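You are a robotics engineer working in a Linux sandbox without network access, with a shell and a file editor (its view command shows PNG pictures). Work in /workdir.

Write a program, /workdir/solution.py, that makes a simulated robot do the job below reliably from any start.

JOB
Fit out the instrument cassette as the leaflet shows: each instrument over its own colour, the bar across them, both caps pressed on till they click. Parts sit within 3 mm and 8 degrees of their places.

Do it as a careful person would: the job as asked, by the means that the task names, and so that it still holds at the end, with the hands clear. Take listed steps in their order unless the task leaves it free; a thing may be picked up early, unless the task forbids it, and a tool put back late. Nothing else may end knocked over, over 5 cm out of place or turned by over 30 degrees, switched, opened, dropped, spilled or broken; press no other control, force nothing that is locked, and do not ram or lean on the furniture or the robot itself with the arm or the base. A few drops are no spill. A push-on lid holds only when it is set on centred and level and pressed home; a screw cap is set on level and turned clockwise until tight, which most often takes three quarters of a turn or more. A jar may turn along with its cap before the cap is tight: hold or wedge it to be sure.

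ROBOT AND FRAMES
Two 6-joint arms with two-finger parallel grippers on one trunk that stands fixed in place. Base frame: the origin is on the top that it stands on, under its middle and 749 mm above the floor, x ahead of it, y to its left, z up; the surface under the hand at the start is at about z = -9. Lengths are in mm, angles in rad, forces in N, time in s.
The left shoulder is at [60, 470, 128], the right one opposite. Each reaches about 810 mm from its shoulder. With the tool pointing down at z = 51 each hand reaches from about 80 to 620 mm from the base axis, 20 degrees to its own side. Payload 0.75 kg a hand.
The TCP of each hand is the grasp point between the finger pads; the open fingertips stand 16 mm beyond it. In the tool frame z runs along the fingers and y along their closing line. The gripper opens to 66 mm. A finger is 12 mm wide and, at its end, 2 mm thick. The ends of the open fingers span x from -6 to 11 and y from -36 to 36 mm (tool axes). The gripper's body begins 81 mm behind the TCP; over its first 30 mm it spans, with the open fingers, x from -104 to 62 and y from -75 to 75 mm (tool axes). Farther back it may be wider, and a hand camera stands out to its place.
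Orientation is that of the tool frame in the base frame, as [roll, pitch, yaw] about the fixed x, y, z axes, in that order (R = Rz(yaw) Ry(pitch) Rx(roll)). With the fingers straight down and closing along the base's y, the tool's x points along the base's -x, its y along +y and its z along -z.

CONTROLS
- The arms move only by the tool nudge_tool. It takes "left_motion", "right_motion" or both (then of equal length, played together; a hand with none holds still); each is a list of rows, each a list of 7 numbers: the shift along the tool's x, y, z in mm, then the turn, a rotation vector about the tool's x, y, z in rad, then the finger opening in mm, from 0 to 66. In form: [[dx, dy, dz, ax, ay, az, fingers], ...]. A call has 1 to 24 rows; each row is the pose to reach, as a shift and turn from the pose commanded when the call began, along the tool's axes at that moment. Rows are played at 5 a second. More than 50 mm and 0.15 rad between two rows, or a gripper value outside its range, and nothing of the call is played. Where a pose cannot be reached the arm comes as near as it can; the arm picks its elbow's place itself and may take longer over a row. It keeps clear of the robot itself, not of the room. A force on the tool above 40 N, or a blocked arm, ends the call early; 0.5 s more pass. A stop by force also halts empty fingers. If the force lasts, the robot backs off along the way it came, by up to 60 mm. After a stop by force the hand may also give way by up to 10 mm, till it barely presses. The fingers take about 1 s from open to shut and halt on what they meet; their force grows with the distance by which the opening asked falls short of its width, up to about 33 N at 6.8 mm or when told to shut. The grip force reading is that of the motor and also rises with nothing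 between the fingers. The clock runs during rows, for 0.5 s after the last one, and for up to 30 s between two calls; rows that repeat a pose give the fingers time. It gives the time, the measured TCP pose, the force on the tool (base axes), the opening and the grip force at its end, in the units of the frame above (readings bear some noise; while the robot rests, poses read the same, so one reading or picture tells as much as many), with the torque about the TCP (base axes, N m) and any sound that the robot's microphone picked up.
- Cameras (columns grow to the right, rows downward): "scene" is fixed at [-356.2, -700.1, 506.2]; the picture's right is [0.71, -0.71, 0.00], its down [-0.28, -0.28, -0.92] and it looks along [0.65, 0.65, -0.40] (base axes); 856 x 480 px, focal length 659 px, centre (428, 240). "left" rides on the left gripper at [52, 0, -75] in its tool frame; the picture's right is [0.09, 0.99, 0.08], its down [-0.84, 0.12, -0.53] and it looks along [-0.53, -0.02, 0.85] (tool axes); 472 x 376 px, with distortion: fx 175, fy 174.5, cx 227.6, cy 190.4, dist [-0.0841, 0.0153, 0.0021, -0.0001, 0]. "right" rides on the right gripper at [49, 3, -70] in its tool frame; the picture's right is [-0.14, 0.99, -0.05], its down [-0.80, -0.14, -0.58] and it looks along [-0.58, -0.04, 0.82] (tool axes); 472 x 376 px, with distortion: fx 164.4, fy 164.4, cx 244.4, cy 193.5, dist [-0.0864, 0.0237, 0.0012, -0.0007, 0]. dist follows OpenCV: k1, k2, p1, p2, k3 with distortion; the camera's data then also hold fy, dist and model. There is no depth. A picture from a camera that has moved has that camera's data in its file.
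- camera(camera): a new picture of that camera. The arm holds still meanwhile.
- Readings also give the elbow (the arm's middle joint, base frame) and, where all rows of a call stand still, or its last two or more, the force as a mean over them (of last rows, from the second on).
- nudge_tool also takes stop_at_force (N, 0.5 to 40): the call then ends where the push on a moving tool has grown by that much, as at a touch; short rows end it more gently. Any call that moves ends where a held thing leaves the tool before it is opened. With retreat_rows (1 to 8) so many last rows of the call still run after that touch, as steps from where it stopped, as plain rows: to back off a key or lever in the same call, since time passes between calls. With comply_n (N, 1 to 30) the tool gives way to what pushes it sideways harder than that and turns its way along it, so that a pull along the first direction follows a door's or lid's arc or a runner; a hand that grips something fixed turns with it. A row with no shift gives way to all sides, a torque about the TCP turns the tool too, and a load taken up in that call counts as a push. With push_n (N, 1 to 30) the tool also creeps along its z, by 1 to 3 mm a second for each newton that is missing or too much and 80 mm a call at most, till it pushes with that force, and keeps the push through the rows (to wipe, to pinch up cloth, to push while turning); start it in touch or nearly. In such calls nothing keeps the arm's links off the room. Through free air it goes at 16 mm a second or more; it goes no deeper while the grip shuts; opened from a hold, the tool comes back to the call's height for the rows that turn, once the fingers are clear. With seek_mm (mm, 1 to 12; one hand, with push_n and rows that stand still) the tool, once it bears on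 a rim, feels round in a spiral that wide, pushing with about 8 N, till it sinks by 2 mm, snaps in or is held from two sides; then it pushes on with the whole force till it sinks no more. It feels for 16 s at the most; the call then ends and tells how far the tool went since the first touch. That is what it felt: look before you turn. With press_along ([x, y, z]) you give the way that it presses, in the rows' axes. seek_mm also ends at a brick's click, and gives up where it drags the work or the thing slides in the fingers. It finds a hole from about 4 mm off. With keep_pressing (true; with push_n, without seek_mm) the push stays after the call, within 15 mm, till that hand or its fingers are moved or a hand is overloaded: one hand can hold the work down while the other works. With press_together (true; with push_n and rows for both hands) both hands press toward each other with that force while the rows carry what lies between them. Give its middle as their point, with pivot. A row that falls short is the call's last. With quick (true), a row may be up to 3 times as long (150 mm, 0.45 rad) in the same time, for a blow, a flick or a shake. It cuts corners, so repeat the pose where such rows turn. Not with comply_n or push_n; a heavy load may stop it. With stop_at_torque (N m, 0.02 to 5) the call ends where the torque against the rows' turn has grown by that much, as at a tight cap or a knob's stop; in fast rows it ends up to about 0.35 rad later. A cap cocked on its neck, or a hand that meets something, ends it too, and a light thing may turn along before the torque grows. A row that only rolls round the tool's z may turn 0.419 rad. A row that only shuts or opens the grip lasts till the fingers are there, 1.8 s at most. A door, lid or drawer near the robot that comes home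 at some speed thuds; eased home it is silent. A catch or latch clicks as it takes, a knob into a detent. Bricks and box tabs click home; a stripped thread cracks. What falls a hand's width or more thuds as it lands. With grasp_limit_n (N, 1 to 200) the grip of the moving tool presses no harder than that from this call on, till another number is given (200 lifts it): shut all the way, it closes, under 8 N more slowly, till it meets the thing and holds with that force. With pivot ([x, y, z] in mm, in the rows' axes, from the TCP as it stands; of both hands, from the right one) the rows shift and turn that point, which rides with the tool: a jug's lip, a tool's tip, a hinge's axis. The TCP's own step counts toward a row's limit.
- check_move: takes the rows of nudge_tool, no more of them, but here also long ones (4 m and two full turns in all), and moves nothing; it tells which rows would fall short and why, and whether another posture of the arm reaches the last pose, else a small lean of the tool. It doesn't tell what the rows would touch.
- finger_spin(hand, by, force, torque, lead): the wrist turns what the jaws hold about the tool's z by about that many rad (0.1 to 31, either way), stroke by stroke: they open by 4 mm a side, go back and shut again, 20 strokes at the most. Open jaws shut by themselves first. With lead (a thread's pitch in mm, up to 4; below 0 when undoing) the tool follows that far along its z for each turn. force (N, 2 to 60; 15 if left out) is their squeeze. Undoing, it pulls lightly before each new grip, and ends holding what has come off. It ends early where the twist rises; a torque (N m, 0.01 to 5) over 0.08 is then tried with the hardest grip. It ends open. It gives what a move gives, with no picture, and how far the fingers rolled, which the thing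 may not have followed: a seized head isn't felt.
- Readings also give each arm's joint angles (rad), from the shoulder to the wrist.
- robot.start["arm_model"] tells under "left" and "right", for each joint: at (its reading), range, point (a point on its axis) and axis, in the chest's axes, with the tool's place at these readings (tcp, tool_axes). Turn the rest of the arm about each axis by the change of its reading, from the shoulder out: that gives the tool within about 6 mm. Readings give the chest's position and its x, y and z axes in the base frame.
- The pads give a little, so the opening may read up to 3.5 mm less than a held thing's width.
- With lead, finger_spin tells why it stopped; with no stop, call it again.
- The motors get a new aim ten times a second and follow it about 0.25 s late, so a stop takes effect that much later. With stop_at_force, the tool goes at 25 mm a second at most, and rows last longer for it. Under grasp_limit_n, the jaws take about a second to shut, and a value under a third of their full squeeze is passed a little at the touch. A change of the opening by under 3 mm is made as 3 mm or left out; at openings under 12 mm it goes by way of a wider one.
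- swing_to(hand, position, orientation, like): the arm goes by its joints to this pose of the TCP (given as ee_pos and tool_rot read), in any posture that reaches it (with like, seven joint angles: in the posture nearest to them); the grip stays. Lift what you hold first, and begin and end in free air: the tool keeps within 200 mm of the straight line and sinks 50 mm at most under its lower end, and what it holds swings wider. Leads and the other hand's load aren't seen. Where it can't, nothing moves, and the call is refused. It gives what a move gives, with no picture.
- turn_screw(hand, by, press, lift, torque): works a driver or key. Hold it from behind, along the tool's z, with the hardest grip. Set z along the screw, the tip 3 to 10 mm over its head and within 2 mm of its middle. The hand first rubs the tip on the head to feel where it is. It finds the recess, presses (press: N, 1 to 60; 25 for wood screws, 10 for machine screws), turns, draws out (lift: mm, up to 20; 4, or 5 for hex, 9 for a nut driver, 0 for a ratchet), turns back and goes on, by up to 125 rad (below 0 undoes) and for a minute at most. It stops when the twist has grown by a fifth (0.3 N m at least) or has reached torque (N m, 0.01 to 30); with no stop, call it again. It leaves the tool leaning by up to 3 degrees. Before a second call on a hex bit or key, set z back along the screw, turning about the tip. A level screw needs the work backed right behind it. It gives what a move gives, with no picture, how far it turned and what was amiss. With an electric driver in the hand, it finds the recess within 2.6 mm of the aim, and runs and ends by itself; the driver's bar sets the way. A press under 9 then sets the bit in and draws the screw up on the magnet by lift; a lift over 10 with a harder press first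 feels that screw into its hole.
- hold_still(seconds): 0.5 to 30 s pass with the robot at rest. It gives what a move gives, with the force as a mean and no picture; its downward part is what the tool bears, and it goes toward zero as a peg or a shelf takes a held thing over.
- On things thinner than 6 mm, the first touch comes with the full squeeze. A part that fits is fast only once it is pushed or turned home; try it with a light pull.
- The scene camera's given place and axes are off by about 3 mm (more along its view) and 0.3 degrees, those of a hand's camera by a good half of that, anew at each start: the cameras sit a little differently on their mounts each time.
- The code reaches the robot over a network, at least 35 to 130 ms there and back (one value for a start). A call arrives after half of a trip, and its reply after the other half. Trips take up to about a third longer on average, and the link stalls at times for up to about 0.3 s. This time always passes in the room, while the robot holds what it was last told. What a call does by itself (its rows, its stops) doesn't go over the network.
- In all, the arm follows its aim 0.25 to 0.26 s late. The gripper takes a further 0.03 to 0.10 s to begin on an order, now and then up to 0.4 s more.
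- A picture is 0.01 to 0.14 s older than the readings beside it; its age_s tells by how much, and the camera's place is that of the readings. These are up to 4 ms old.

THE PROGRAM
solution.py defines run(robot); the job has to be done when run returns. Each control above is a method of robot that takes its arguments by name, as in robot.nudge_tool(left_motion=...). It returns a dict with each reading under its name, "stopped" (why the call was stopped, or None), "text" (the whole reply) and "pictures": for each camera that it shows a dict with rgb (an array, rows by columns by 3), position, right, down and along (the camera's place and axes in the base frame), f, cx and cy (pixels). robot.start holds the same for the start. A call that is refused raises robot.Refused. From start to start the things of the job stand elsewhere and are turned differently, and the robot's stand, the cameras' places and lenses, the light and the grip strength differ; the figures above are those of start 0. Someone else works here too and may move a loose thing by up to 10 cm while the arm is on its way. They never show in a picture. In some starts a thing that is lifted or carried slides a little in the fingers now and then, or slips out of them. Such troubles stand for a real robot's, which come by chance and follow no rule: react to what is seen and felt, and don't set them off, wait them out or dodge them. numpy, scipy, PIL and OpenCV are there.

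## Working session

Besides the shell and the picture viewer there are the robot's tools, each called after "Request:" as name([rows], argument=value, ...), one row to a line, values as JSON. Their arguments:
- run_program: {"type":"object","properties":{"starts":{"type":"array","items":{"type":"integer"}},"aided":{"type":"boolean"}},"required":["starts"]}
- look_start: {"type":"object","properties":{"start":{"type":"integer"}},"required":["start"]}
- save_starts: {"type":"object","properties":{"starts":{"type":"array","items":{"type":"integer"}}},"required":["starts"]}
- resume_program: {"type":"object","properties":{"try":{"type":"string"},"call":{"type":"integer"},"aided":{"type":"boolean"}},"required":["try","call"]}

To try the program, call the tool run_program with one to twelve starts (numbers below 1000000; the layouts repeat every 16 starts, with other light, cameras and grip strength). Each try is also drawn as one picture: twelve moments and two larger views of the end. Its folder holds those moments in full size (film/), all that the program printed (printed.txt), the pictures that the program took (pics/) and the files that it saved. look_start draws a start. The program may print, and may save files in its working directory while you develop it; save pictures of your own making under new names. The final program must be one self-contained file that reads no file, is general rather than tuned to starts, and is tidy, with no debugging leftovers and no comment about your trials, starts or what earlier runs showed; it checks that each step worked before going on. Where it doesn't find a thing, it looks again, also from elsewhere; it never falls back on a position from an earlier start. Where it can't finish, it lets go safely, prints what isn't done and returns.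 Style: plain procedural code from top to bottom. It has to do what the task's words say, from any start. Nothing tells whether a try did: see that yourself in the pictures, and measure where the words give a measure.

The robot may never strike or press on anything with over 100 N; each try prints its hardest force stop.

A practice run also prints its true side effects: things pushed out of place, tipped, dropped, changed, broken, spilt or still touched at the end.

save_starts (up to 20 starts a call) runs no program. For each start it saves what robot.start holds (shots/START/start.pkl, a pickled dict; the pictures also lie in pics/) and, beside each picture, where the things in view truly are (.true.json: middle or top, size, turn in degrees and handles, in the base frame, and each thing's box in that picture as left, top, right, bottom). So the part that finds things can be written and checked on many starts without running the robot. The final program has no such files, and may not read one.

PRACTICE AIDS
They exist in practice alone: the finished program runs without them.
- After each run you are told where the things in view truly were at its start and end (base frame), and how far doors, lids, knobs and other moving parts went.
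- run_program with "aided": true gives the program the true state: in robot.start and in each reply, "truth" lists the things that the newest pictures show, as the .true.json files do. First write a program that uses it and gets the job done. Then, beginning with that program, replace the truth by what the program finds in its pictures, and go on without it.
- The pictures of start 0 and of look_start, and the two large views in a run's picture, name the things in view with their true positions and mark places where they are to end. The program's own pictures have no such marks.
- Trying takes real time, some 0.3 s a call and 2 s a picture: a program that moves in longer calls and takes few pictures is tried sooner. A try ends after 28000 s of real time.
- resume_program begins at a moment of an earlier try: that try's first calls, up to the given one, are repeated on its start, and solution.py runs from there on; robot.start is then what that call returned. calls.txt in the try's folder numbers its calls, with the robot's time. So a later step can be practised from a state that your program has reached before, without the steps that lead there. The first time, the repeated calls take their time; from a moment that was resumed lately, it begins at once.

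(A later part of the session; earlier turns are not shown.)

```bash
cd /workdir && cat src/68_look.py src/90_run.py
```

```text
# ---------------------------------------------------------------- looking

def table_views(variant):
    """Pictures of the whole table from both hands. Each variant has stations of its own."""
    leaflet = min([corner[0] for wedge in WORLD["leaflets"] for corner in wedge[2::4]], default=np.inf)
    pictures, farthest = [], max(leaflet - 150, 390)
    for hand, side in SIDES.items():
        take_turn(hand)
        stations = [(300, 400, -1.9 if side > 0 else 2.9), (220, 230, 3.3), (220, 130, 2.6),
                    (320, 120, 0), (420, 270, 0), (440, 380, -0.5 if side > 0 else 0)]
        for x, y, yaw in stations:
            station = min(x, farthest), (y - 35 * variant) * side, 230 - 25 * abs(variant)
            travel(hand, drawn_in(hand, pointing_down(station, -yaw * side)), WIDE_OPEN)
            pictures.append(look(hand))
        park(hand)
        pictures.append(look(hand))
    return pictures


def survey(kinds):
    """Note where these parts lie, looking again from elsewhere for any that do not show."""
    for variant, least in ((0, 0.45), (1, 0.4), (-1, 0.25)):
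        missing = collections.Counter(kinds) - collections.Counter(part["kind"] for part in WORLD["parts"])
        if missing:
            pictures = table_views(variant)
            found = spot_parts(pictures, missing.elements(), occupied(), least)
            WORLD["parts"] += [{"kind": kind, "place": place, "support": 0.85, "tried": []} for kind, place in found]
    WORLD.update(rails=rack_rails(WORLD["parts"]), walls=find_walls(pictures[:len(pictures) // 2]))
    LOG.append(("world", pickle.dumps({k: WORLD[k] for k in ("rails", "walls", "parts", "leaflets")})))  #DBG


def track_cassette(picture):
    """Update the cassette's pose, and that of all in it, from a picture; whether it showed."""
    view = locate_cassette(picture)
    if view is not None:
        seen = picture["view"] @ inverse(view)
        note("cassette", picture["id"], picture["votes"], picture["fit"], (inverse(WORLD["cassette"]) @ seen)[:3, 3], 1000 * turn_of(inverse(WORLD["cassette"]) @ seen))  #DBG
        WORLD["cassette"] = seen
        for part in WORLD["parts"]:
            if "seat" in part:
                part["place"] = seen @ part["seat"]
    else: note("no cassette", picture["id"])  #DBG
    return view is not None


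def find_cassette(hand):
    """See from above where the cassette is now."""
    for x, y in ((-40, 50), (-40, 130), (-40, -30), (-110, 50)):
        stand = pointing_down(WORLD["cassette"][:3, 3] + (x, y * SIDES[hand], 120))
        travel(hand, drawn_in(hand, stand), WIDE_OPEN)
        if track_cassette(look(hand)):
            return
    raise RuntimeError("the cassette was not found")


def view_of(part, hand, tool, shift=(0, 0, 0)):
    """A picture of a part from above this pose of the tool."""
    travel(hand, overlook(hand, part, tool, shift), WIDE_OPEN)
    return look(hand)


def ring_views(kind, place):
    """Pictures of a part's place from four sides, taken by the nearer hand."""
    middle = middle_of(kind, place)
    hand = "left" if middle[1] > 0 else "right"
    tools = [pointing_down(middle, yaw_of(place) + quarter * np.pi / 2) for quarter in range(4)]
    take_turn(hand)
    return [view_of({"kind": kind, "place": place}, hand, tool, (100 - 0.25 * size_of(kind)[0], 0, 0))
            for tool in sorted(tools, key=lambda tool: joints_for(hand, tool)[5])]


def look_over(part, hand, tool):
    """Measure a loose part from above."""
    kind, picture = part["kind"], view_of(part, hand, tool)
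    place, support = best_fit([picture], kind, nearby(kind, part["place"]), freedom(kind, part["place"]))
    note("over", picture["id"], (inverse(part["place"]) @ place)[:3, 3], support)  #DBG
    LOG.append(("fit", picture["id"], kind, place, "over"))  #DBG
    if support < min(0.7, part["support"] - 0.15 - 0.15 * (not upright(place))):
        raise Setback(f"the {kind} is not where it was")
    part["place"] = place


def examine(kind, rough, taken):
    """Pose, support and pictures of a part near a rough pose; one that lies well off it gets a second look."""
    for _ in range(2):
        pictures = ring_views(kind, rough)
        place, support = how_it_lies(pictures, kind, rough, taken)
        note("lies", pictures[0]["id"], place[:3, 3], place[2, :3], support)  #DBG
        LOG.extend(("fit", picture["id"], kind, place, "lies", rough) for picture in pictures)  #DBG
        if support < 0.4 or length(place[:3, 3] - rough[:3, 3]) < (120 if support > 0.85 else 60):
            break
        rough = place
    return place, support, pictures


def sightings(kind, last, taken):
    """Rough poses at which a part may lie: its last one, then whatever looks like it on the table."""
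    yield last
    for variant in (0, 1):
        pictures, refuted = table_views(variant), []
        for _ in range(3):
            for _, rough in spot_parts(pictures, [kind], taken + refuted, 0.15):
                yield rough
                refuted.append(extent(kind, rough, 3))


def find_again(part):
    """Search for a part that has been moved or has fallen, and note how it lies; whether it sits in its seat."""
    kind, last, seat, finds = part["kind"], part["place"], part.pop("seat", None), []
    taken = fixtures() + [extent(other["kind"], other["place"]) for other in WORLD["parts"]
                          if other is not part and (other["kind"] == kind or other["kind"] in WHITE and kind in WHITE)]
    for rough in sightings(kind, last, taken):
        finds.append(examine(kind, rough, taken))
        place, support, pictures = max(finds, key=lambda find: find[1] - surprise(find[0], last))
        at_seat = seat is not None and length(place[:3, 3] - last[:3, 3]) < 25
        if support - surprise(place, last) > (0.5 if at_seat else 0.75 - 0.1 * (kind == "bar")):
            break
    if support < 0.5:
        raise RuntimeError(f"the {kind} was not found")
    if kind in INSTRUMENTS and length(place[:3, 3] - last[:3, 3]) > 25:
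        place = right_way_round(pictures, kind, place)
    elif kind in INSTRUMENTS and place[:3, 0] @ last[:3, 0] < 0:
        place = place @ pose(turn=(0, 0, np.pi))
    part.update(place=place, support=support)
    if seat is not None and kind != "cap" and sits(kind, place, seat):
        part["seat"] = seat
    return "seat" in part


# ---------------------------------------------------------------- the job

def wake(robot):
    """Set up the state from the first readings, with rough guesses for what is still unseen."""
    WORLD.clear()
    WORLD.update(robot=robot, table=-5.0, scale=1.0, cassette=pose((340, 50, FLOOR_HEIGHT), (0, 0, -np.pi / 2)),
                 parts=[], walls=[], leaflets=[], rails=[], obstacles=[], clicks=0, working="left")
    for hand in SIDES:
        ARMS[hand] = {"opening": WIDE_OPEN, "load": None, "lag": JOINT_LAG.copy(), "errors": 0 * ARM_ERRORS,
                      "tints": np.ones((1, 3))}
    take_readings(robot.start, restart=True)
    for hand, arm in ARMS.items():
        arm["mount"] = inverse(forward_kinematics(hand, arm["joints"])) @ stated_pose(robot.start["pictures"][hand])


def leaflet_steps(colours):
    """The kinds of part and their seats in the cassette, in the order of the leaflet."""
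    steps = [("comb", (SLOTS[3], y, 0)) for y in (COMB_ROW, -COMB_ROW)]
    steps += [(kind, (x, 0, INSTRUMENT_SEAT)) for kind, x in zip(colours, SLOTS)]
    steps += [*POCKETS.items(), ("bar", (SLOTS[3], 0, BAR_SEAT))]
    steps += [("cap", (x, 0, CAP_SEAT)) for x in POSTS]
    return [(kind, pose(np.multiply(spot, WORLD["scale"]), (0, 0, np.pi / 2 * (kind in INSTRUMENTS))))
            for kind, spot in steps]


def prepare():
    """Calibrate the arms, find everything and return the steps to take."""
    for hand in SIDES:
        park(hand)
    steps = leaflet_steps(slot_colours(calibrate()))
    WORLD["leaflets"] = find_leaflets(np.vstack([look_ahead(hand) for hand in SIDES]))
    survey([kind for kind, _ in steps])
    return steps


def best_plan(parts, seat):
    """The best first move for getting one of these parts into a seat; its hand gets the table."""
    plans = [plan for part in parts for plan in [plan_step(part, seat)] if plan]
    if not plans:
        raise RuntimeError("the next part is out of reach" if parts else "the next part was not found")
    plan = min(plans, key=lambda plan: plan["cost"])
    note_obstacles(but=plan["part"])
    take_turn(plan["hand"])
    return plan


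def fit_in(kind, seat):
    """Get a part of this kind into a seat. After a setback or a move on the table, look for it afresh."""
    parts = [part for part in WORLD["parts"] if part["kind"] == kind and "seat" not in part]
    for attempt in range(10):
        note("====", kind)  #DBG
        try:
            if attempt:
                back_off(WORLD["working"])
                find_cassette(WORLD["working"])
                if find_again(parts[0]):
                    return
            plan = best_plan(parts, seat)
            parts = [plan["part"]]
            look_over(plan["part"], plan["hand"], plan["part"]["place"] @ plan["approach"])
            plan = best_plan(parts, seat)
            note("plan", plan["hand"], plan["cost"], plan["grip"][:3, 3], plan["approach"][:3, 2], plan["grip"][:3, 0])  #DBG
            if "way" in plan:
                slide(plan)
                continue
            pick_up(plan)
            if "seat" in plan:
                return put_in(plan["hand"], plan["seat"])
            set_down(plan["hand"], plan["target"] @ inverse(ARMS[plan["hand"]]["load"]["held"]))
        except (Setback, WORLD["robot"].Refused) as setback:
            print(round(WORLD["reply"]["time_s"]), end=" "); note("SETBACK", setback)  #DBG
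            print(f"Trying again: {setback}")
    raise RuntimeError(f"the {kind} could not be fitted")


def retire():
    """Put down whatever is held and take both hands clear."""
    for hand in sorted(SIDES, key=lambda hand: hand != WORLD["working"]):
        for _ in range(3):
            try:
                back_off(hand)
                park(hand)
                break
            except (Setback, WORLD["robot"].Refused) as setback:
                print(f"While clearing the hands: {setback}")


def run(robot):
    """Do the job, or as much of it as can be done in order, and leave the hands clear."""
    wake(robot)
    steps = leaflet_steps(INSTRUMENTS)
    try:
        steps = prepare()
        while steps:
            fit_in(*steps[0])
            steps.pop(0)
        print("The cassette is fitted out.")
    except Exception as trouble:
        print(traceback.format_exc()[-500:])  #DBG
        print(f"Stopped, as {trouble}. Not fitted: {', '.join(kind for kind, _ in steps)}.")
    retire()


job = run  #DBG
def run(robot):  #DBG
    try: job(robot)  #DBG
    except Exception: print(traceback.format_exc()[-500:])  #DBG
    note("cpu", time.process_time())  #DBG
    pickle.dump(LOG, open("log.pkl", "wb"))  #DBG
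    open("notes.txt", "w").write("".join("%.0f %s\n" % e[1:] for e in LOG if e[0] == "note"))  #DBG
```

```bash
cd /workdir && cat src/00_head.py src/10_geometry.py src/20_motion.py src/30_camera.py
```

```text
"""Fit out the instrument cassette: combs, instruments, accessories, bar, caps.

The arms are soft and misread their joints, so each is first calibrated against the
perforated floor of the cassette. The hand cameras then survey the table. Every part is
measured close up, gripped, measured again in the fingers, lined up with its place,
lowered till it is seated, and checked after the fingers have let go.

Poses are 4 x 4 matrices in mm. The world is the base frame with z = 0 on the table.
The cassette's frame lies in the middle of its floor, with x toward the pockets.
A part's "place" is its pose in the world, its "seat" its pose in the cassette, and
"held" its pose in the tool's frame. "Support" tells how well a picture bears a pose out.
"""
import collections
import functools
import itertools
import pickle, time, traceback  #DBG

import cv2
import numpy as np
from scipy.optimize import linear_sum_assignment
from scipy.spatial import ConvexHull, cKDTree
from scipy.spatial.transform import Rotation

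# The robot.
SIDES = {"left": 1, "right": -1}
SHOULDER = np.array([60, 470, 128.1])
UPPER_ARM = np.array([59.5, 0, 300])
FOREARM = 300
WRIST_TO_TCP = 199.8
TCP_TO_TIP = 16
JOINT_LOW = np.array([-2.9, -1.7, 0.45, -1.4, 0.25, -3.0])
JOINT_HIGH = np.array([2.9, 1.17, 2.95, 1.4, 2.15, 3.0])
JOINT_LAG = np.array([[-1.5, -36, -14, -2, -6, -3], [1.5, -1, 2, 2, 5, 3]]) / 1000  # going down, up
WIDE_OPEN, PICK_GAP, NARROW_GAP, RELEASE_GAP, SLIDE_GAP = 66, 16, 7, 8, 30
PITCHES = (0, 0.17, -0.17, 0.33, -0.33, 0.47, -0.47, 0.6, -0.6, -0.75)  # about the closing line
LEANS = (0, 0.15, -0.15, 0.3, -0.3, 0.45, -0.45)  # along the closing line
# Sections of a finger: tool z, its span in x, its span in y beyond half the opening.
FINGER = np.array([(16, -4, 6, 0, 1.5), (0, -9, 10, 1, 8), (-20, -15, 14, 2, 16),
                   (-38, -22, 19, 3.5, 23), (-52, -26, 28, 4, 25), (-68, -22, 22, 4, 25)])
# The hand's rail, camera, bracket and wrist, as spans along the tool's x, y and z.
HAND_BODY = [((-30, 30), (-75, 75), (-105, -70)), ((30, 66), (-24, 24), (-110, -68)),
             ((-115, -30), (-24, 24), (-135, -88)), ((-42, 42), (-42, 42), (-240, -110))]
# Points of the tool, and how far the robot keeps each of them from the axis of the arm's base.
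KEEP_OUT = np.array([(0, 37, -26, 137), (0, -37, -26, 137), (0, 16, -87, 157), (0, -16, -87, 157)])
# Expected size of an arm's errors: joint zeros, camera shift and turn, base shift and tilt.
ARM_ERRORS = np.array([0.05] * 6 + [1.5, 1.5, 2.5] + [0.003] * 3 + [2, 2, 2] + [0.008] * 2)

# The cassette, at a kit scale of 1.
HOLE_PITCH = np.array([6.734, 6.863])
HOLE_COUNT = np.array([40, 23])
FIRST_HOLE = np.array([-131.3, -75.25])
FLOOR_HEIGHT = 4
SLOTS = -104.8 + 26 * np.arange(7)
PATCH_ROW = 63.5
COMB_ROW = 32.9
POSTS = (-130.8, 77.2)
POCKETS = {"dispenser": (114.6, -55.8, 0), "bur holder": (114.6, 0, 0), "pot": (114.6, 55.9, 0)}
INSTRUMENT_SEAT, BAR_SEAT, CAP_SEAT = 9.5, 21, 34
RAIL_TOP, RIM_TOP, POST_TOP = 5, 8, 42.5

# The parts: length, width and height; the spans of their hue (degrees), saturation and
# brightness against the table; the mix of red, green and blue that sets them off.
Kind = collections.namedtuple("Kind", "size hues saturations values contrast")
HANDLE = (108, 11, 11)
KINDS = {
    "comb": Kind((184.7, 13.3, 20.3), (168, 196), (0.36, 1), (0.2, 1.5), (-2.4, 1, 1)),
    "red": Kind(HANDLE, (-1, 13), (0.56, 1), (0.5, 4), (1, -1.2, 0)),
    "orange": Kind(HANDLE, (20, 34), (0.74, 1), (0.7, 4), (1, 0, -1)),
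    "yellow": Kind(HANDLE, (42, 58), (0.62, 1), (0.6, 4), (0, 1, -1)),
    "green": Kind(HANDLE, (112, 150), (0.38, 1), (0.35, 4), (-1.7, 1.5, 0)),
    "blue": Kind(HANDLE, (208, 236), (0.45, 1), (0.4, 4), (-1.2, 0, 1)),
    "purple": Kind(HANDLE, (260, 296), (0.34, 1), (0.35, 4), (0, -1.5, 1.3)),
    "bur holder": Kind((35.2, 20.5, 27.8), (-27, -10), (0.4, 1), (0.4, 4), (1.3, -1.5, 0)),
    "bar": Kind((223, 15.3, 11.4), (-180, 180), (0, 0.15), (0.2, 0.69), (-0.8, -0.8, -0.8)),
    "black": Kind(HANDLE, (-180, 180), (0, 0.25), (0, 0.48), (-1, -1, -1)),
    "pot": Kind((28.2, 28.2, 33), (17, 33), (0.68, 1), (0.3, 4), (1, 0, -1.2)),
    "dispenser": Kind((26.5, 26.5, 31.3), (10, 65), (0.06, 0.24), (1.05, 4), (1.2, 0.6, -0.6)),
    "cap": Kind((19.4, 19.4, 15.5), (10, 65), (0.06, 0.24), (0.95, 4), (1.2, 0.6, -0.6)),
}
INSTRUMENTS = ("red", "orange", "yellow", "green", "blue", "purple", "black")
LONG = ("comb", "bar", *INSTRUMENTS)
WHITE, GREY, ROUND = ("dispenser", "cap"), ("bar", "black"), ("pot", "cap")
SHADES = np.array([(0.5, 2), (0.5, 0), (0.5, -2)])  # from red, green and blue to light and warmth
# The bends of the instruments' tips, the same at both ends. The red one has its mirror at +x.
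BENT_TIP = (72, 78 - 4j)
TIPS = {"orange": (66, 78 - 5.5j), "yellow": (66, 72.5 - 4j, 78 + 3j), "green": (66, 72 + 2.7j, 77.5 - 2.7j)}
# Where a hole, a ring or the burs mark one face of a part.
MARKS = {"bar": (104, 0, 11.4), "bur holder": (0, 0, 33.5), "cap": (0, 0, 0),
         "dispenser": (0, 0, 31.3), "pot": (0, 0, 33)}
TEETH = (-65, -39, -13, 13, 39, 65)
RACK_HEIGHT, CARRY_HEIGHT, SLIDE = 13.5, 62, 60

SHARP_EDGE = 0.2  # the contrast from which an edge counts in full
MAP_CELL = 2.0  # the size of a cell in maps of the table

ARMS = {}  # by hand: command, joints, opening, lags and errors
WORLD = {}  # robot, latest reply, kit scale, cassette, leaflet and parts
LOG = []  #DBG


def note(*items):  #DBG
    LOG.append(("note", WORLD["reply"]["time_s"], " ".join(np.array2string(np.asarray(i), precision=2, suppress_small=True, max_line_width=200) if isinstance(i, (np.ndarray, float)) else str(i) for i in items)))  #DBG


# ---------------------------------------------------------------- geometry

def pose(shift=(0, 0, 0), turn=(0, 0, 0)):
    """The pose with this position and rotation vector."""
    matrix = np.eye(4)
    matrix[:3, :3] = cv2.Rodrigues(np.array(turn, float))[0]
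    matrix[:3, 3] = shift
    return matrix


def inverse(matrix):
    return np.linalg.inv(matrix)


def apply(matrix, points):
    return np.asarray(points, float) @ matrix[:3, :3].T + matrix[:3, 3]


def turn_of(matrix):
    return Rotation.from_matrix(matrix[:3, :3]).as_rotvec()


def yaw_of(matrix):
    return np.arctan2(matrix[1, 0], matrix[0, 0])


def raised(matrix, height):
    return pose((0, 0, height)) @ matrix


def length(vectors):
    return np.linalg.norm(vectors, axis=-1)


def levelled(matrix):
    return pose(matrix[:3, 3], (0, 0, yaw_of(matrix)))


def upright(matrix):
    return matrix[2, 2] > 0.9


def tips_of(tool):
    return apply(tool, (0, 0, TCP_TO_TIP))


def pointing_down(point, yaw=0.0, lean=(0, 0)):
    """A tool pose at point, its wrist leaning toward x and y by the given angles."""
    return pose(point, (-lean[1], lean[0], 0)) @ pose(turn=(0, 0, yaw)) @ np.diag([-1, 1, -1, 1])


def solve(residuals, spread, rounds=3, start=None):
    """Robust least squares for unknowns that are expected to be within spread of zero."""
    spread = np.asarray(spread, float)
    unit = np.eye(len(spread))
    x = np.zeros(len(spread)) if start is None else start / spread
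    for _ in range(rounds):
        misfit = residuals(x * spread)
        slopes = np.array([residuals((x + 1e-4 * e) * spread) - misfit for e in unit]) / 1e-4
        weighted = slopes / (1 + (misfit / max(2.5, 3 * np.median(abs(misfit)))) ** 2)
        x -= np.linalg.solve(weighted @ slopes.T + unit, weighted @ misfit + x)
    return x * spread


def shoulder(hand):
    return SHOULDER * (1, SIDES[hand], 1)


def forward_kinematics(hand, q):
    """The tool's pose at these joint angles, for an arm without errors."""
    return (pose(shoulder(hand), (0, 0, q[0])) @ pose(turn=(0, q[1], 0))
            @ pose(UPPER_ARM, (0, q[2], 0)) @ pose((0, 0, FOREARM), (0, 0, q[3]))
            @ pose(turn=(0, q[4], 0)) @ pose((0, 0, WRIST_TO_TCP), (0, 0, q[5])))


def inverse_kinematics(hand, tool):
    """Joint angles for a tool pose; the elbow comes out straight where it is too far."""
    x, y, z = tool[:3, 3] - WRIST_TO_TCP * tool[:3, 2] - shoulder(hand)
    upper, crook = length(UPPER_ARM), np.arctan2(UPPER_ARM[0], UPPER_ARM[2])
    cosine = (x * x + y * y + z * z - upper ** 2 - FOREARM ** 2) / (2 * upper * FOREARM)
    bend = np.arccos(np.clip(cosine, -1, 1))
    waist = np.arctan2(y, x)
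    slope = (np.arctan2(np.hypot(x, y), z)
             - np.arctan2(FOREARM * np.sin(bend), upper + FOREARM * np.cos(bend)))
    wrist = pose(turn=(0, -slope - bend, 0)) @ pose(turn=(0, 0, -waist)) @ tool
    return np.array([waist, slope - crook, bend + crook, np.arctan2(wrist[1, 2], wrist[0, 2]),
                     np.arccos(np.clip(wrist[2, 2], -1, 1)), np.arctan2(wrist[2, 1], -wrist[2, 0])])


def arm_base(hand, errors, table):
    """What takes poses from an arm's nominal base frame to the world."""
    centre = shoulder(hand)
    return pose(centre + errors[12:15] - (0, 0, table), (*errors[15:], 0)) @ pose(-centre)


def tool_pose(hand, joints=None):
    """Where the tool truly is at these joint readings, by default the present ones."""
    arm = ARMS[hand]
    joints = arm["joints"] if joints is None else joints
    return (arm_base(hand, arm["errors"], WORLD["table"])
            @ forward_kinematics(hand, joints + arm["errors"][:6]))


def joints_for(hand, tool):
    """The joint readings at which the tool truly has this pose."""
    errors = ARMS[hand]["errors"]
    base = arm_base(hand, errors, WORLD["table"])
    return inverse_kinematics(hand, inverse(base) @ tool) - errors[:6]


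def reachable(hand, tool, margin=0.06):
    """Whether all joints stay this far within their limits at a tool pose."""
    joints = joints_for(hand, tool)
    return np.all(joints > JOINT_LOW + margin) and np.all(joints < JOINT_HIGH - margin)


def box(size, shift=(0, 0, 0)):
    """The corners of a box that stands on the middle of its bottom."""
    return np.array(list(itertools.product((-0.5, 0.5), (-0.5, 0.5), (0, 1)))) * size + shift


# ---------------------------------------------------------------- motion

class Setback(Exception):
    """A step went wrong in a way that a fresh attempt may put right."""


def take_readings(reply, restart=False):
    """Note a reply's joint angles. After a stop, commands go on from about the measured poses."""
    WORLD["reply"] = reply
    WORLD["clicks"] += "snap" in str(reply.get("heard"))
    for hand, arm in ARMS.items():
        turn = Rotation.from_euler("xyz", reply[hand + "_tool_rot"]).as_rotvec()
        to_tool, mirror = inverse(pose(reply[hand + "_ee_pos"], turn)), -SIDES[hand]
        joints = np.delete(reply[hand + "_joint angles"], 2) * (mirror, 1, 1, mirror, 1, mirror)

        def misfit(x):
            miss = to_tool @ forward_kinematics(hand, joints + x)
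            return np.r_[miss[:3, 3] / 0.12, turn_of(miss) / 0.0009]

        arm["joints"] = joints + solve(misfit, [0.0007] * 6, rounds=2)
        if restart:
            arm.update(command=arm["joints"], adrift=True)


def renew_command(hand):
    """Command the present pose outright, so that further moves start from a known command."""
    aim = forward_kinematics(hand, ARMS[hand]["command"])
    take_readings(WORLD["robot"].swing_to(
        hand=hand, position=aim[:3, 3].tolist(), like=WORLD["reply"][hand + "_joint angles"],
        orientation=Rotation.from_matrix(aim[:3, :3]).as_euler("xyz").tolist()))
    ARMS[hand]["adrift"] = False


def rows_for(hand, commands, opening):
    """The arguments of a call that takes a hand through these joint commands."""
    origin, rows, last = inverse(forward_kinematics(hand, ARMS[hand]["command"])), [], np.zeros(3)
    for joints in commands:
        move = origin @ forward_kinematics(hand, joints)
        turn = turn_of(move)
        last = turn if length(turn - last) < np.pi else turn * (1 - 2 * np.pi / length(turn))
        rows.append(np.r_[move[:3, 3], last, opening].tolist())
    return {hand + "_motion": rows}


def holds(hand, width):
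    """Whether the shut fingers have something this wide between them."""
    return -4.5 < WORLD["reply"][hand + "_gripper_width"] - width < 1.8


def drive(hand, commands, opening=None, step=45, rest=0):
    """Move through joint commands, in rows of at most step mm, then rest for some rows."""
    arm = ARMS[hand]
    arm["opening"] = arm["opening"] if opening is None else opening
    path = [arm["command"]]
    for goal in commands:
        start = path[-1]
        trace = [forward_kinematics(hand, q) for q in np.linspace(start, goal, 7)]
        pieces = [inverse(a) @ b for a, b in zip(trace, trace[1:])]
        count = 1 + int(6 * max(max(length(p[:3, 3]) / step, length(turn_of(p)) / 0.14) for p in pieces))
        path += list(np.linspace(start, goal, count + 1)[1:])
    path = path[1:] + path[-1:] * rest
    while path:
        reply = WORLD["robot"].nudge_tool(**rows_for(hand, path[:24], arm["opening"]))
        arm["command"], path = path[:24][-1], path[24:]
        stop = reply["stopped"] or ("out of reach" in reply["text"] and "out of reach")
        take_readings(reply, restart=bool(stop))
        LOG.append(("move", hand, arm["command"], arm["joints"], {k: v for k, v in reply.items() if k != "pictures"}))  #DBG
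        if reply.get("heard"): note("heard", reply["heard"])  #DBG
        if stop:
            raise Setback(f"the {hand} arm stopped: {stop}")
        if arm["load"] and not holds(hand, arm["load"]["width"]):
            raise Setback(f"the {hand} hand lost its part")


def lags(hand, q):
    """By how much each joint trails its command when it goes down and when it goes up."""
    return ARMS[hand]["lag"] * (1, 0.6 * (np.sin(q[1] + 0.2) + np.sin(q[1] + q[2])), 1, 1, 1, 1)


def follow(hand, poses, opening=None, step=45, free=True):
    """Move through true tool poses, leading each joint by what friction makes it lag.

    After a move through free air, what is still missing corrects those lags.
    """
    arm = ARMS[hand]
    joints, lead, commands = arm["joints"], arm["command"] - arm["joints"], []
    for tool in poses:
        if not reachable(hand, tool, margin=0):
            raise Setback(f"the {hand} arm cannot reach that far")
        goal = joints_for(hand, tool)
        moving, way = abs(goal - joints) > 0.0015, (goal > joints).astype(int)
        for q in (joints, goal) if abs(goal - joints).max() > 0.02 else (goal,):
            lead = np.where(moving, lags(hand, q)[way, range(6)], lead)
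            commands.append(q + lead)
        joints = goal
    drive(hand, commands, opening, step, rest=1 + int(abs(joints - arm["joints"]).max() > 0.1))
    if free and not arm["adrift"]:
        arm["lag"][way, range(6)] += 0.2 * moving * np.clip(joints - arm["joints"], -0.015, 0.015)
    LOG.append(("goal", hand, joints, poses[-1], tool_pose(hand)))  #DBG


def settle(hand, tool, tolerance):
    """Go gently to a pose, aiming off by a share of each miss; return the last miss."""
    aim = tool
    for _ in range(3):
        follow(hand, [aim], step=15, free=False)
        miss = tips_of(tool_pose(hand)) - tips_of(tool)
        if length(miss) < tolerance or miss[2] > 8:
            break
        aim = pose(-0.4 * np.clip(miss, -4, 4)) @ aim
    note("settle", _ + 1, miss)  #DBG
    return miss


def relax(hand):
    """Stop pressing on anything, without moving."""
    joints = ARMS[hand]["joints"]
    drive(hand, [joints + lags(hand, joints).mean(0)], step=10)


def set_fingers(hand, opening):
    drive(hand, [], opening, rest=3)


# ---------------------------------------------------------------- pictures

def camera_pose(picture, errors, table):
    """Where a picture was truly taken from, given the arm's errors."""
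    hand = picture["hand"]
    return (arm_base(hand, errors, table) @ forward_kinematics(hand, picture["joints"] + errors[:6])
            @ ARMS[hand]["mount"] @ pose(errors[6:9], errors[9:12]))


def stated_pose(picture):
    """Where a picture was taken from according to the robot."""
    axes = np.column_stack([picture["right"], picture["down"], picture["along"]])
    return pose(picture["position"], turn_of(axes))


def look(hand):
    """A picture from a hand's camera, with the camera's true pose as its "view"."""
    arm = ARMS[hand]
    reply = WORLD["robot"].camera(camera=hand)
    picture = dict(reply["pictures"][hand], hand=hand, width=WORLD["reply"][hand + "_gripper_width"])
    picture["joints"] = inverse_kinematics(hand, stated_pose(picture) @ inverse(arm["mount"]))
    picture["view"] = camera_pose(picture, arm["errors"], WORLD["table"])
    picture["tool"] = tool_pose(hand, picture["joints"])
    picture["id"] = sum(e[0] == "pic" for e in LOG)  #DBG
    LOG.append(("pic", dict(picture), reply.get("truth")))  #DBG
    picture["free"] = free_of_fingers(picture)
    picture["colour"] = balanced(picture)
    return picture


def project(picture, points):
    """Pixels of points given in the camera's frame; far outside where they are not in view."""
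    depth = np.maximum(points[..., 2], 1e-3)
    x, y = points[..., 0] / depth, points[..., 1] / depth
    r2 = np.minimum(x * x + y * y, 9)
    k1, k2, p1, p2, k3 = picture["dist"]
    gain = 1 + r2 * (k1 + r2 * (k2 + r2 * k3))
    column = picture["f"] * (x * gain + 2 * p1 * x * y + p2 * (r2 + 2 * x * x)) + picture["cx"]
    row = picture["fy"] * (y * gain + p1 * (r2 + 2 * y * y) + 2 * p2 * x * y) + picture["cy"]
    return np.where(r2[..., None] < 9, np.stack([column, row], -1) - 0.5, -1e4)


def pixels_of(picture, points, frame=np.eye(4)):
    """Pixels of points given in the world or in a frame of it."""
    return project(picture, apply(inverse(picture["view"]) @ frame, points))


def rays(picture, pixels):
    """Directions of pixels in the camera's frame, scaled to a depth of 1."""
    lens = np.array([[picture["f"], 0, picture["cx"] - 0.5],
                     [0, picture["fy"], picture["cy"] - 0.5], [0, 0, 1]])
    flat = cv2.undistortPointsIter(np.asarray(pixels, float).reshape(-1, 1, 2), lens,
                                   np.array(picture["dist"], float), None, None, (3, 30, 1e-6))
    return np.c_[flat[:, 0], np.ones(len(flat))]


def sample(image, pixels, outside=0):
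    """An image's values at a grid of pixel positions."""
    pixels = pixels.astype(np.float32)
    return cv2.remap(image, pixels[..., 0], pixels[..., 1], cv2.INTER_CUBIC, borderValue=[outside] * 3)


def log_light(picture, pixels):
    return np.log(np.maximum(sample(picture["colour"], pixels, outside=0.5).mean(2), 0) + 0.15)


def free_of_fingers(picture):
    """An image that is 1 where the fingers leave the view free."""
    free = np.pad(np.ones(np.subtract(picture["rgb"].shape[:2], 4), np.float32), 2)
    to_camera = inverse(picture["view"]) @ picture["tool"]
    for side in (-1, 1):
        sections = [[(x, side * (picture["width"] / 2 + y), z) for x in (x0, x1) for y in (y0, y1)]
                    for z, x0, x1, y0, y1 in FINGER]
        for front, back in zip(sections, sections[1:]):
            pixels = project(picture, apply(to_camera, front + back))
            hull = cv2.convexHull(np.int32(16 * pixels[pixels[:, 0] > -1e3]))
            cv2.fillConvexPoly(free, hull, 0, shift=4)
    free[int(picture["cy"] + 0.6 * picture["fy"]):] = 0
    return cv2.erode(free, np.ones((3, 3)))


def balanced(picture):
    """The picture's colours, scaled so that the table, as this camera has seen it, is (1, 1, 1)."""
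    rgb, arm = picture["rgb"].astype(np.float32) + 1, ARMS[picture["hand"]]
    light = rgb.mean(2)
    tints = rgb / light[..., None]
    table = apply(inverse(picture["view"]), np.dstack(np.meshgrid(range(100, 470, 15), range(-450, 550, 15), 0)))
    pixels = project(picture, table)
    seen = (sample(picture["free"], pixels) > 0.9) & (length(table) < 2 * picture["view"][2, 3])
    arm["tints"] = np.vstack([arm["tints"], sample(tints, pixels)[seen]])[:20000]
    tint = np.median(arm["tints"], axis=0)
    lit = (picture["free"] > 0) & (light > 0.6 * np.percentile(light[picture["free"] > 0], 80))
    bare = lit & (length(tints - tint) < 0.08)
    return rgb / np.float32(tint * np.median(light[bare if bare.any() else lit]))
```

```bash
cd /workdir && cat src/40_cassette.py src/55_outline.py
```

```text
# ---------------------------------------------------------------- the cassette

def find_holes(picture, view):
    """Small dark round spots, as points on the cassette's floor seen from view in its frame."""
    reach = np.arange(-170, 170, 0.5)
    xs, ys = view[0, 3] + 60 * view[0, 2] + reach, view[1, 3] + 60 * view[1, 2] + reach
    floor = np.dstack(np.meshgrid(xs, ys, 0))
    grey = np.log(picture["rgb"].mean(2, dtype=np.float32) + 8)
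    flat = sample(grey, project(picture, apply(inverse(view), floor)))
    spots = cv2.GaussianBlur(flat, (0, 0), 3.6) - cv2.GaussianBlur(flat, (0, 0), 1.8)
    peaks = (spots == cv2.dilate(spots, np.ones((7, 7)))) & (spots > 0.015) & (flat > 3)
    j, i = np.add(np.nonzero(peaks[1:-1, 1:-1]), 1)
    xx = spots[j, i + 1] + spots[j, i - 1] - 2 * spots[j, i] - 1e-9
    yy = spots[j + 1, i] + spots[j - 1, i] - 2 * spots[j, i] - 1e-9
    xy = (spots[j + 1, i + 1] + spots[j - 1, i - 1] - spots[j + 1, i - 1] - spots[j - 1, i + 1]) / 4
    holes = np.c_[xs[i] - (spots[j, i + 1] - spots[j, i - 1]) / (4 * xx),
                  ys[j] - (spots[j + 1, i] - spots[j - 1, i]) / (4 * yy)]
    return holes[xx * yy - xy ** 2 > 0.22 * (xx + yy) ** 2]


def hole_kinds(cells):
    """For cells of the grid: 1 where a hole lies open, -1 where none shows, else 0."""
    x, y = np.moveaxis(FIRST_HOLE + cells * HOLE_PITCH, -1, 0)
    y, by_slots = abs(y), abs(x - SLOTS[3]) < 95
    covered = (abs(y - 41) < 3) | ((y > 51) & (abs((x - SLOTS[0] + 13) % 26 - 13) < 9))
    outside = np.any((cells < 0) | (cells >= HOLE_COUNT), axis=-1)
    none = outside | (by_slots & covered) | ((x > 92) & (abs(y - 14) < 3))
    return np.where(none, -1, ~(by_slots & (y > 44)))


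def count_off(picture, view, cells):
    """The whole number of cells by which a grid fit is off, going by holes and colour patches."""
    scale = WORLD["scale"]
    shifts = np.array(list(itertools.product(range(-30, 31), range(-22, 23))))
    moved = length((view - inverse(WORLD["cassette"]) @ picture["view"])[:2, 3] + shifts * HOLE_PITCH * scale)
    doubt = (hole_kinds(cells + shifts[:, None]) < 0).sum(1) + 3.5 * np.log(0.5 + np.minimum(moved, 25))
    likely = np.argsort(doubt)[:60]
    edges = np.array([(1, -0.5), (1, 0.5), (-1, -0.5), (-1, 0.5), (-0.5, 1), (0.5, 1), (-0.5, -1), (0.5, -1)])
    middles = np.array(list(itertools.product(SLOTS, (-PATCH_ROW, PATCH_ROW))))
    light = []
    for margin in (-2.5, 2.5):
        spots = (middles[:, None] + edges * np.add((10.5, 15.5), margin)).reshape(-1, 2)
        spots = np.pad(spots - shifts[likely, None] * HOLE_PITCH, ((0, 0), (0, 0), (0, 1))) * scale
        light.append(sample(picture["rgb"].min(2), project(picture, apply(inverse(view), spots))))
    doubt = doubt[likely] - 0.5 * (light[1] > 1.3 * light[0] + 8).sum(1)
    picture["votes"] = shifts[likely[doubt.argmin()]], np.sort(doubt)[:2].round(), len(cells)  #DBG
    return shifts[likely[doubt.argmin()]]


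def locate_cassette(picture, rough=False):
    """The camera's pose in the cassette's frame, from the grid of holes in its floor, or None.

    Unless rough, the camera's height and tilt are trusted and few holes suffice.
    """
    pitch, first = HOLE_PITCH * WORLD["scale"], FIRST_HOLE * WORLD["scale"]
    view = inverse(WORLD["cassette"]) @ picture["view"]
    holes = find_holes(picture, view)
    holes = holes[np.all(abs(holes) < (np.inf if rough else 8 - first), axis=1)]
    if len(holes) < 20:
        return None
    sight = apply(inverse(view), np.c_[holes, np.zeros(len(holes))])
    sight /= sight[:, 2:]
    crowd = cKDTree(holes).query_ball_point(holes, 15, return_length=True)
    seed = holes[np.argmax(np.minimum(crowd, 12) - length(holes - view[:2, 3]) / 40)]
    distance = length(holes - seed)

    # Turn, size and phase of the grid around the seed.
    radius = 20 if rough else 70
    near = (holes - seed)[distance < radius] @ (1, 1j)
    zooms = np.arange(0.8, 1.25, 0.02) if rough else [1]
    tries = np.outer(zooms, np.exp(1j * np.arange(-0.75, 0.75, 0.4 / radius))).ravel()
    turned = np.outer(tries, near)
    waves = np.exp(2j * np.pi * np.dstack([turned.real, turned.imag]) / pitch).mean(1)
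    best = abs(waves).sum(1).argmax()
    onto = first + pitch * np.round((seed - first) / pitch) - pitch * np.angle(waves[best]) / (2 * np.pi)
    view = pose((*-seed, 0)) @ view
    view[:3, 3] *= abs(tries[best])
    view = pose((*onto, 0), (0, 0, np.angle(tries[best]))) @ view

    # Fit the pose to ever more holes, then count off which holes they are.
    spread = [9, 9, 30, 0.1, 0.1, 0.1] if rough else [3, 3, 0.3, 0.001, 0.001, 0.03]
    for limit in (20, 30, 45, 70, 110, 400, None) if rough else (70, 400, None):
        down = sight @ view[:3, :3].T
        cells = (view[:2, 3] - down[:, :2] * view[2, 3] / down[:, 2:] - first) / pitch
        on_grid = length(cells - cells.round()) < (0.2 if limit else 0.1)
        cells = cells.round()
        if limit:
            on_grid &= distance < limit
        else:
            shift = count_off(picture, view, cells[on_grid])
            view, cells = pose((*shift * pitch, 0)) @ view, cells + shift
            on_grid &= hole_kinds(cells) > 0
        if on_grid.sum() < (6 if limit else 80 if rough else 20):
            return None
        grid = np.c_[first + pitch * cells[on_grid], np.zeros(on_grid.sum())] - view[:3, 3]

        def misfit(x):
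            seen = apply(inverse(pose(x[:3], x[3:])), grid) @ view[:3, :3]
            return (seen[:, :2] / seen[:, 2:] - sight[on_grid, :2]).ravel() * picture["f"] / 0.1

        x = solve(misfit, spread, rounds=2 if limit else 4)
        view = pose(view[:3, 3] + x[:3], x[3:]) @ pose(-view[:3, 3]) @ view
    picture["fit"] = [on_grid.sum()]  #DBG
    return view


def fit_errors(pictures):
    """Fit the arms' errors, the table's height and the cassette's pose and scale to all these pictures."""
    cassette, count = WORLD["cassette"], len(ARM_ERRORS)

    def unpack(x):
        errors = dict(zip(SIDES, x[5:].reshape(2, count)))
        return cassette @ pose((x[0], x[1], 0), (0, 0, x[2])), x[3], 1 + x[4], errors

    def misfit(x):
        place, table, scale, errors = unpack(x)
        rows = []
        for picture in pictures:
            view = inverse(place) @ camera_pose(picture, errors[picture["hand"]], table)
            turn = view[:3, :3] @ picture["located"][:3, :3].T
            rows += [(view[:3, 3] - picture["located"][:3, 3] * scale) / 0.2,
                     turn[(2, 0, 1), (1, 2, 0)] / 0.0007]
        return np.ravel(rows)

    start = np.r_[0, 0, 0, WORLD["table"], WORLD["scale"] - 1, ARMS["left"]["errors"], ARMS["right"]["errors"]]
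    x = solve(misfit, np.r_[300, 300, 1, 15, 0.04, ARM_ERRORS, ARM_ERRORS], 4, start)
    WORLD["cassette"], WORLD["table"], WORLD["scale"], errors = unpack(x)
    for hand in SIDES:
        ARMS[hand]["errors"] = errors[hand]


def drawn_in(hand, tool, margin=0.12):
    """The pose, moved toward the shoulder as far as is needed to reach it."""
    toward = (shoulder(hand) - tool[:3, 3]) * (1, 1, 0)
    for share in np.arange(0, 0.6, 0.02):
        if reachable(hand, pose(toward * share) @ tool, margin):
            break
    return pose(toward * share) @ tool


def sight_cassette(hand, tool, pictures):
    """Look at the cassette from a tool pose and improve the calibration with what is seen."""
    tool = drawn_in(hand, tool)
    if not reachable(hand, tool, margin=0):
        return False
    follow(hand, [tool])
    picture = look(hand)
    view = locate_cassette(picture, rough=True)
    if view is None:
        note("no cassette", picture["id"])  #DBG
        return False
    view[:3, 3] /= WORLD["scale"]
    pictures.append(dict(picture, located=view))
    fit_errors(pictures)
    note("cal", picture["id"], picture["votes"], picture["fit"][0], WORLD["scale"], WORLD["table"])  #DBG
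    return True


def calibrate():
    """Find the cassette and, from views of it all round, the errors of both arms."""
    # Aim along and across the cassette, lean ahead and to the hand's side, yaw, distance.
    views = [(60, 0, 0, 0.1, 0, 100), (70, -30, -0.45, 0, 1.5, 90), (10, 0, -0.25, 0.5, 3.1, 110),
             (90, -40, 0.2, 0.1, 3.1, 85), (90, -30, -0.1, -0.3, 1.5, 85),
             (40, 20, -0.4, 0.3, 0, 85), (-30, 0, -0.2, 0.55, -1.5, 130), (90, 10, 0, 0, -1.5, 80)]
    pictures = []
    for hand, side in SIDES.items():
        for x, y in ((300, 80), (300, 200), (300, -40), (200, 120), (390, 120)):
            if sight_cassette(hand, pointing_down((x, y * side + 50 * (side < 0), 120)), pictures):
                break
        else:
            raise RuntimeError("the cassette was not found")
        for along, across, ahead, aside, yaw, distance in views:
            aim = apply(WORLD["cassette"], (-along * side, across, 0))
            tool = pointing_down(aim, -yaw * side, (ahead, aside * side)) @ pose((-15, 0, -distance))
            sight_cassette(hand, tool, pictures)
        follow(hand, [drawn_in(hand, raised(tool_pose(hand), 70))])
        park(hand)
    note("misfits", WORLD["cassette"][:3, 3], np.degrees(yaw_of(WORLD["cassette"])))  #DBG
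    for h in SIDES: note(h, ARMS[h]["errors"] * np.where(ARM_ERRORS < 1, 1000, 1))  #DBG
    LOG.append(("cal", [(p["id"], p["located"]) for p in pictures], {k: v for k, v in WORLD.items() if k not in ("robot", "reply")}, {h: dict(a) for h, a in ARMS.items()}))  #DBG
    return pictures


def slot_colours(pictures):
    """The instruments in the order of the colour patches that these pictures of the cassette show."""
    patches = np.array([[(x, y, 0) for x in SLOTS] for y in (-PATCH_ROW, PATCH_ROW)])
    colours = []
    for picture in pictures:
        pixels = project(picture, apply(inverse(picture["located"]), patches))
        seen = sample(picture["free"], pixels)[..., None] > 0.9
        colours.append(np.where(seen, sample(picture["colour"], pixels), np.nan))
    colours = np.nanmedian(np.vstack(colours), axis=0, keepdims=True)
    hue, saturation, value = cv2.cvtColor(colours, cv2.COLOR_RGB2HSV)[0].T
    note("patches", hue, saturation, value)  #DBG
    match = [(kind != "black") * saturation * value ** 0.5 * np.cos(np.radians(hue - np.mean(KINDS[kind].hues)))
             for kind in INSTRUMENTS]
    return [INSTRUMENTS[i] for i in linear_sum_assignment(np.transpose(match), maximize=True)[1]]


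# ---------------------------------------------------------------- measuring a part

def size_of(kind):
    return np.multiply(KINDS[kind].size, WORLD["scale"])


def middle_of(kind, place):
    return apply(place, size_of(kind) * (0, 0, 0.5))


def circle(radius, x=0, z=0):
    """Points on a level circle round (x, 0, z)."""
    ring = radius * np.exp(2j * np.pi * np.arange(24) / 24)
    return np.c_[x + ring.real, ring.imag, np.full(24, z)]


def shape_of(kind):
    """The corners of a part's convex pieces, and those of the rims that show on its top."""
    size, rims = KINDS[kind].size, []
    if kind in INSTRUMENTS:
        sections = (-54, 2.5), (-47, 5.5), (47, 5.5), (54, 2.5)
        solids = [np.vstack([circle(radius, 5.5, x)[:, ::-1] for x, radius in sections])]
    elif kind == "comb":
        teeth = [(x, 13, 8) for x in TEETH] + [(x, 7.8, 3) for x in (-88.4, 88.4)]
        solids = [box((*size[:2], 9.3))] + [
            np.vstack([box((foot, size[1], 17), (x, 0, 0)), box((top, *size[1:]), (x, 0, 0))])
            for x, foot, top in teeth]
    elif kind == "pot":
        solids, rims = [np.vstack([circle(14, z=0.5), circle(14, z=32)])], [circle(11.5, z=size[2])]
    elif kind == "cap":
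        solids, rims = [np.vstack([circle(9.8), circle(9.6, z=size[2])])], [circle(9.5, z=size[2])]
    elif kind == "dispenser":
        solids, rims = [box(size)], [box(size)[1::2], circle(7.5, z=size[2])]
    else:
        solids, rims = [box(size)], [circle(4.3, x, size[2]) for x in (-104, 104) if kind == "bar"]
    return [[corners * WORLD["scale"] for corners in group] for group in (solids, rims)]


def outline(kind, place, eye):
    """Points on a part's edges as seen from eye, the edges' directions, and which are on rims."""
    def shadow(points):
        offsets = apply(place, points) - eye
        return offsets[:, :2] @ (1, 1j) * (place[2, 3] - eye[2]) / np.minimum(offsets[:, 2], -1)

    solids, rims = shape_of(kind)
    rims = [rim for rim in rims if apply(inverse(place), eye)[2] > rim[0, 2] + 30]
    borders, points, directions = [], [], []
    for corners in solids + rims:
        flat = shadow(corners)
        border = corners[cv2.convexHull(np.float32([flat.real, flat.imag]).T, returnPoints=False)[:, 0]]
        sides = np.roll(border, -1, axis=0) - border
        starts = np.r_[0, np.cumsum(abs(shadow(border + sides) - shadow(border)))]
        spots = np.interp(np.arange(0.7, starts[-1], max(1.5, starts[-1] / 400)), starts, range(len(starts)))
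        index = spots.astype(int)
        directions.append(sides[index] / length(sides[index])[:, None])
        points.append(border[index] + sides[index] * (spots - index)[:, None])
        borders.append(shadow(border))
    on_rim = np.concatenate([np.full(len(group), i >= len(solids)) for i, group in enumerate(points)])
    points, directions = np.vstack(points), np.vstack(directions)
    outside = shadow(points) - 0.8j * np.exp(1j * np.angle(shadow(points + directions) - shadow(points)))
    shows = np.ones(len(points), bool)
    for border in borders[:len(solids)]:
        shows &= np.any(((outside[:, None] - border) * (np.roll(border, -1) - border).conj()).imag < 0, axis=1)
    shows |= on_rim
    return points[shows], directions[shows], on_rim[shows]


def find_edges(picture, kind, place, reach, floor):
    """For the points on a part's edges that are in view above floor, the best match in reach."""
    to_camera = inverse(picture["view"]) @ place
    points, directions, on_rim = outline(kind, place, picture["view"][:3, 3])
    pixels = project(picture, apply(to_camera, points))
    normals = (project(picture, apply(to_camera, points + 0.1 * directions)) - pixels)[:, ::-1] * (-1, 1)
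    normals /= length(normals)[:, None] + 1e-9
    span = np.maximum(reach * picture["f"] / length(apply(to_camera, points)), 1.5)[:, None]
    steps = np.arange(-np.ceil(span.max()) - 1.5, np.ceil(span.max()) + 2, 0.5)
    lines = pixels[:, None] + normals[:, None] * steps[:, None]
    colours, free = sample(picture["colour"], lines), sample(picture["free"], lines) > 0.9

    # Coloured and grey parts stand out in a known way. At rims and round white parts any change counts.
    profile = colours @ KINDS[kind].contrast - 5 * (kind in GREY) * np.maximum(np.ptp(colours, axis=2), 0.1)
    shades = np.log(np.maximum(colours, 0) + 0.2) @ SHADES
    any_change = on_rim[:, None] | (kind in WHITE)
    drop = np.where(any_change, length(shades[:, :-3] - shades[:, 3:]), profile[:, :-3] - profile[:, 3:])
    drop, steps = drop * (free[:, :-3] & free[:, 3:]), steps[:-3] + 0.75
    best = (drop / (1 + (steps / span) ** 4))[:, 1:-1].argmax(1) + 1
    before, peak, after = (drop[np.arange(len(best)), best + i] for i in (-1, 0, 1))
    offsets = steps[best] + np.clip(0.25 * (after - before) / (abs(2 * peak - before - after) + 1e-9), -0.5, 0.5)
    seen = np.all(free[:, len(steps) // 2 - 1:len(steps) // 2 + 4], axis=1) & (points[:, 2] > floor)
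    seen &= ~on_rim | (reach <= 3)
    return {"picture": picture, "points": points[seen], "normals": normals[seen], "strength": peak[seen],
            "pixels": (pixels + normals * offsets[:, None])[seen], "at_end": abs(directions[seen, 0]) < 0.95}


def find_bar_holes(picture, place, reach):
    """Weighty matches for the holes of a bar on the table, whose outline merges with its shadow."""
    span, inner = np.arange(-reach - 11, reach + 11, 0.25), np.s_[32:-32, 32:-32]
    for hole in np.multiply(MARKS["bar"], [(1, 1, 1), (-1, 1, 1)]) * WORLD["scale"]:
        pixels = pixels_of(picture, hole + np.dstack(np.meshgrid(span, span, 0)), place)
        light = log_light(picture, pixels)
        dark = (cv2.GaussianBlur(light, (0, 0), 16) - cv2.GaussianBlur(light, (0, 0), 8))[inner]
        whole = cv2.erode(sample(picture["free"], pixels), np.ones((37, 37)))[inner] > 0.9
        if whole.flat[dark.argmax()]:
            yield {"picture": picture, "points": np.tile(hole, (200, 1)), "normals": np.tile(np.eye(2), (100, 1)),
                   "strength": np.full(200, 0.8 * dark.max()), "at_end": np.ones(200, bool),
                   "pixels": pixels[inner].reshape(-1, 2)[dark.argmax()]}


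def fit_part(pictures, kind, place, spread, reaches=(6, 3, 1.5), frame=None, floor=-1):
    """Fit a part's pose, free by spread about a frame (a level one by default), to its edges.

    Returns the pose and its support: the share of the edges in view that show sharply.
    """
    frame = levelled(place) if frame is None else frame
    offset, x = inverse(frame) @ place, np.zeros(7)
    for reach in reaches:
        edges = [find_edges(picture, kind, place, reach, floor) for picture in pictures]
        if kind == "bar" and upright(place) and abs(place[2, 3]) < 1:
            edges += [hole for picture in pictures for hole in find_bar_holes(picture, place, reach)]
        weights = np.clip(np.concatenate([edge["strength"] for edge in edges]) / SHARP_EDGE, 0.01, 1)
        if len(weights) < 12:
            return place, 0

        def misfit(x):
            moved, misses = frame @ pose(x[:3], x[3:6]) @ offset, []
            for edge in edges:
                pixels = pixels_of(edge["picture"], edge["points"], moved)
                misses.append(((pixels - edge["pixels"]) * edge["normals"]).sum(1) + x[6])
            return np.concatenate(misses) * weights / 0.4

        x = solve(misfit, np.r_[spread, 0.1] + 1e-6, 3, x)
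        place = frame @ pose(x[:3], x[3:6]) @ offset
    sharp = weights ** 2 * (abs(misfit(x)) < 2.2 * weights)
    at_end = np.concatenate([edge["at_end"] for edge in edges])
    WORLD["edges"] = edges, x, misfit(x)  #DBG
    return place, np.mean([sharp[group].sum() / (group.sum() + 1) for group in (at_end, ~at_end)])
```

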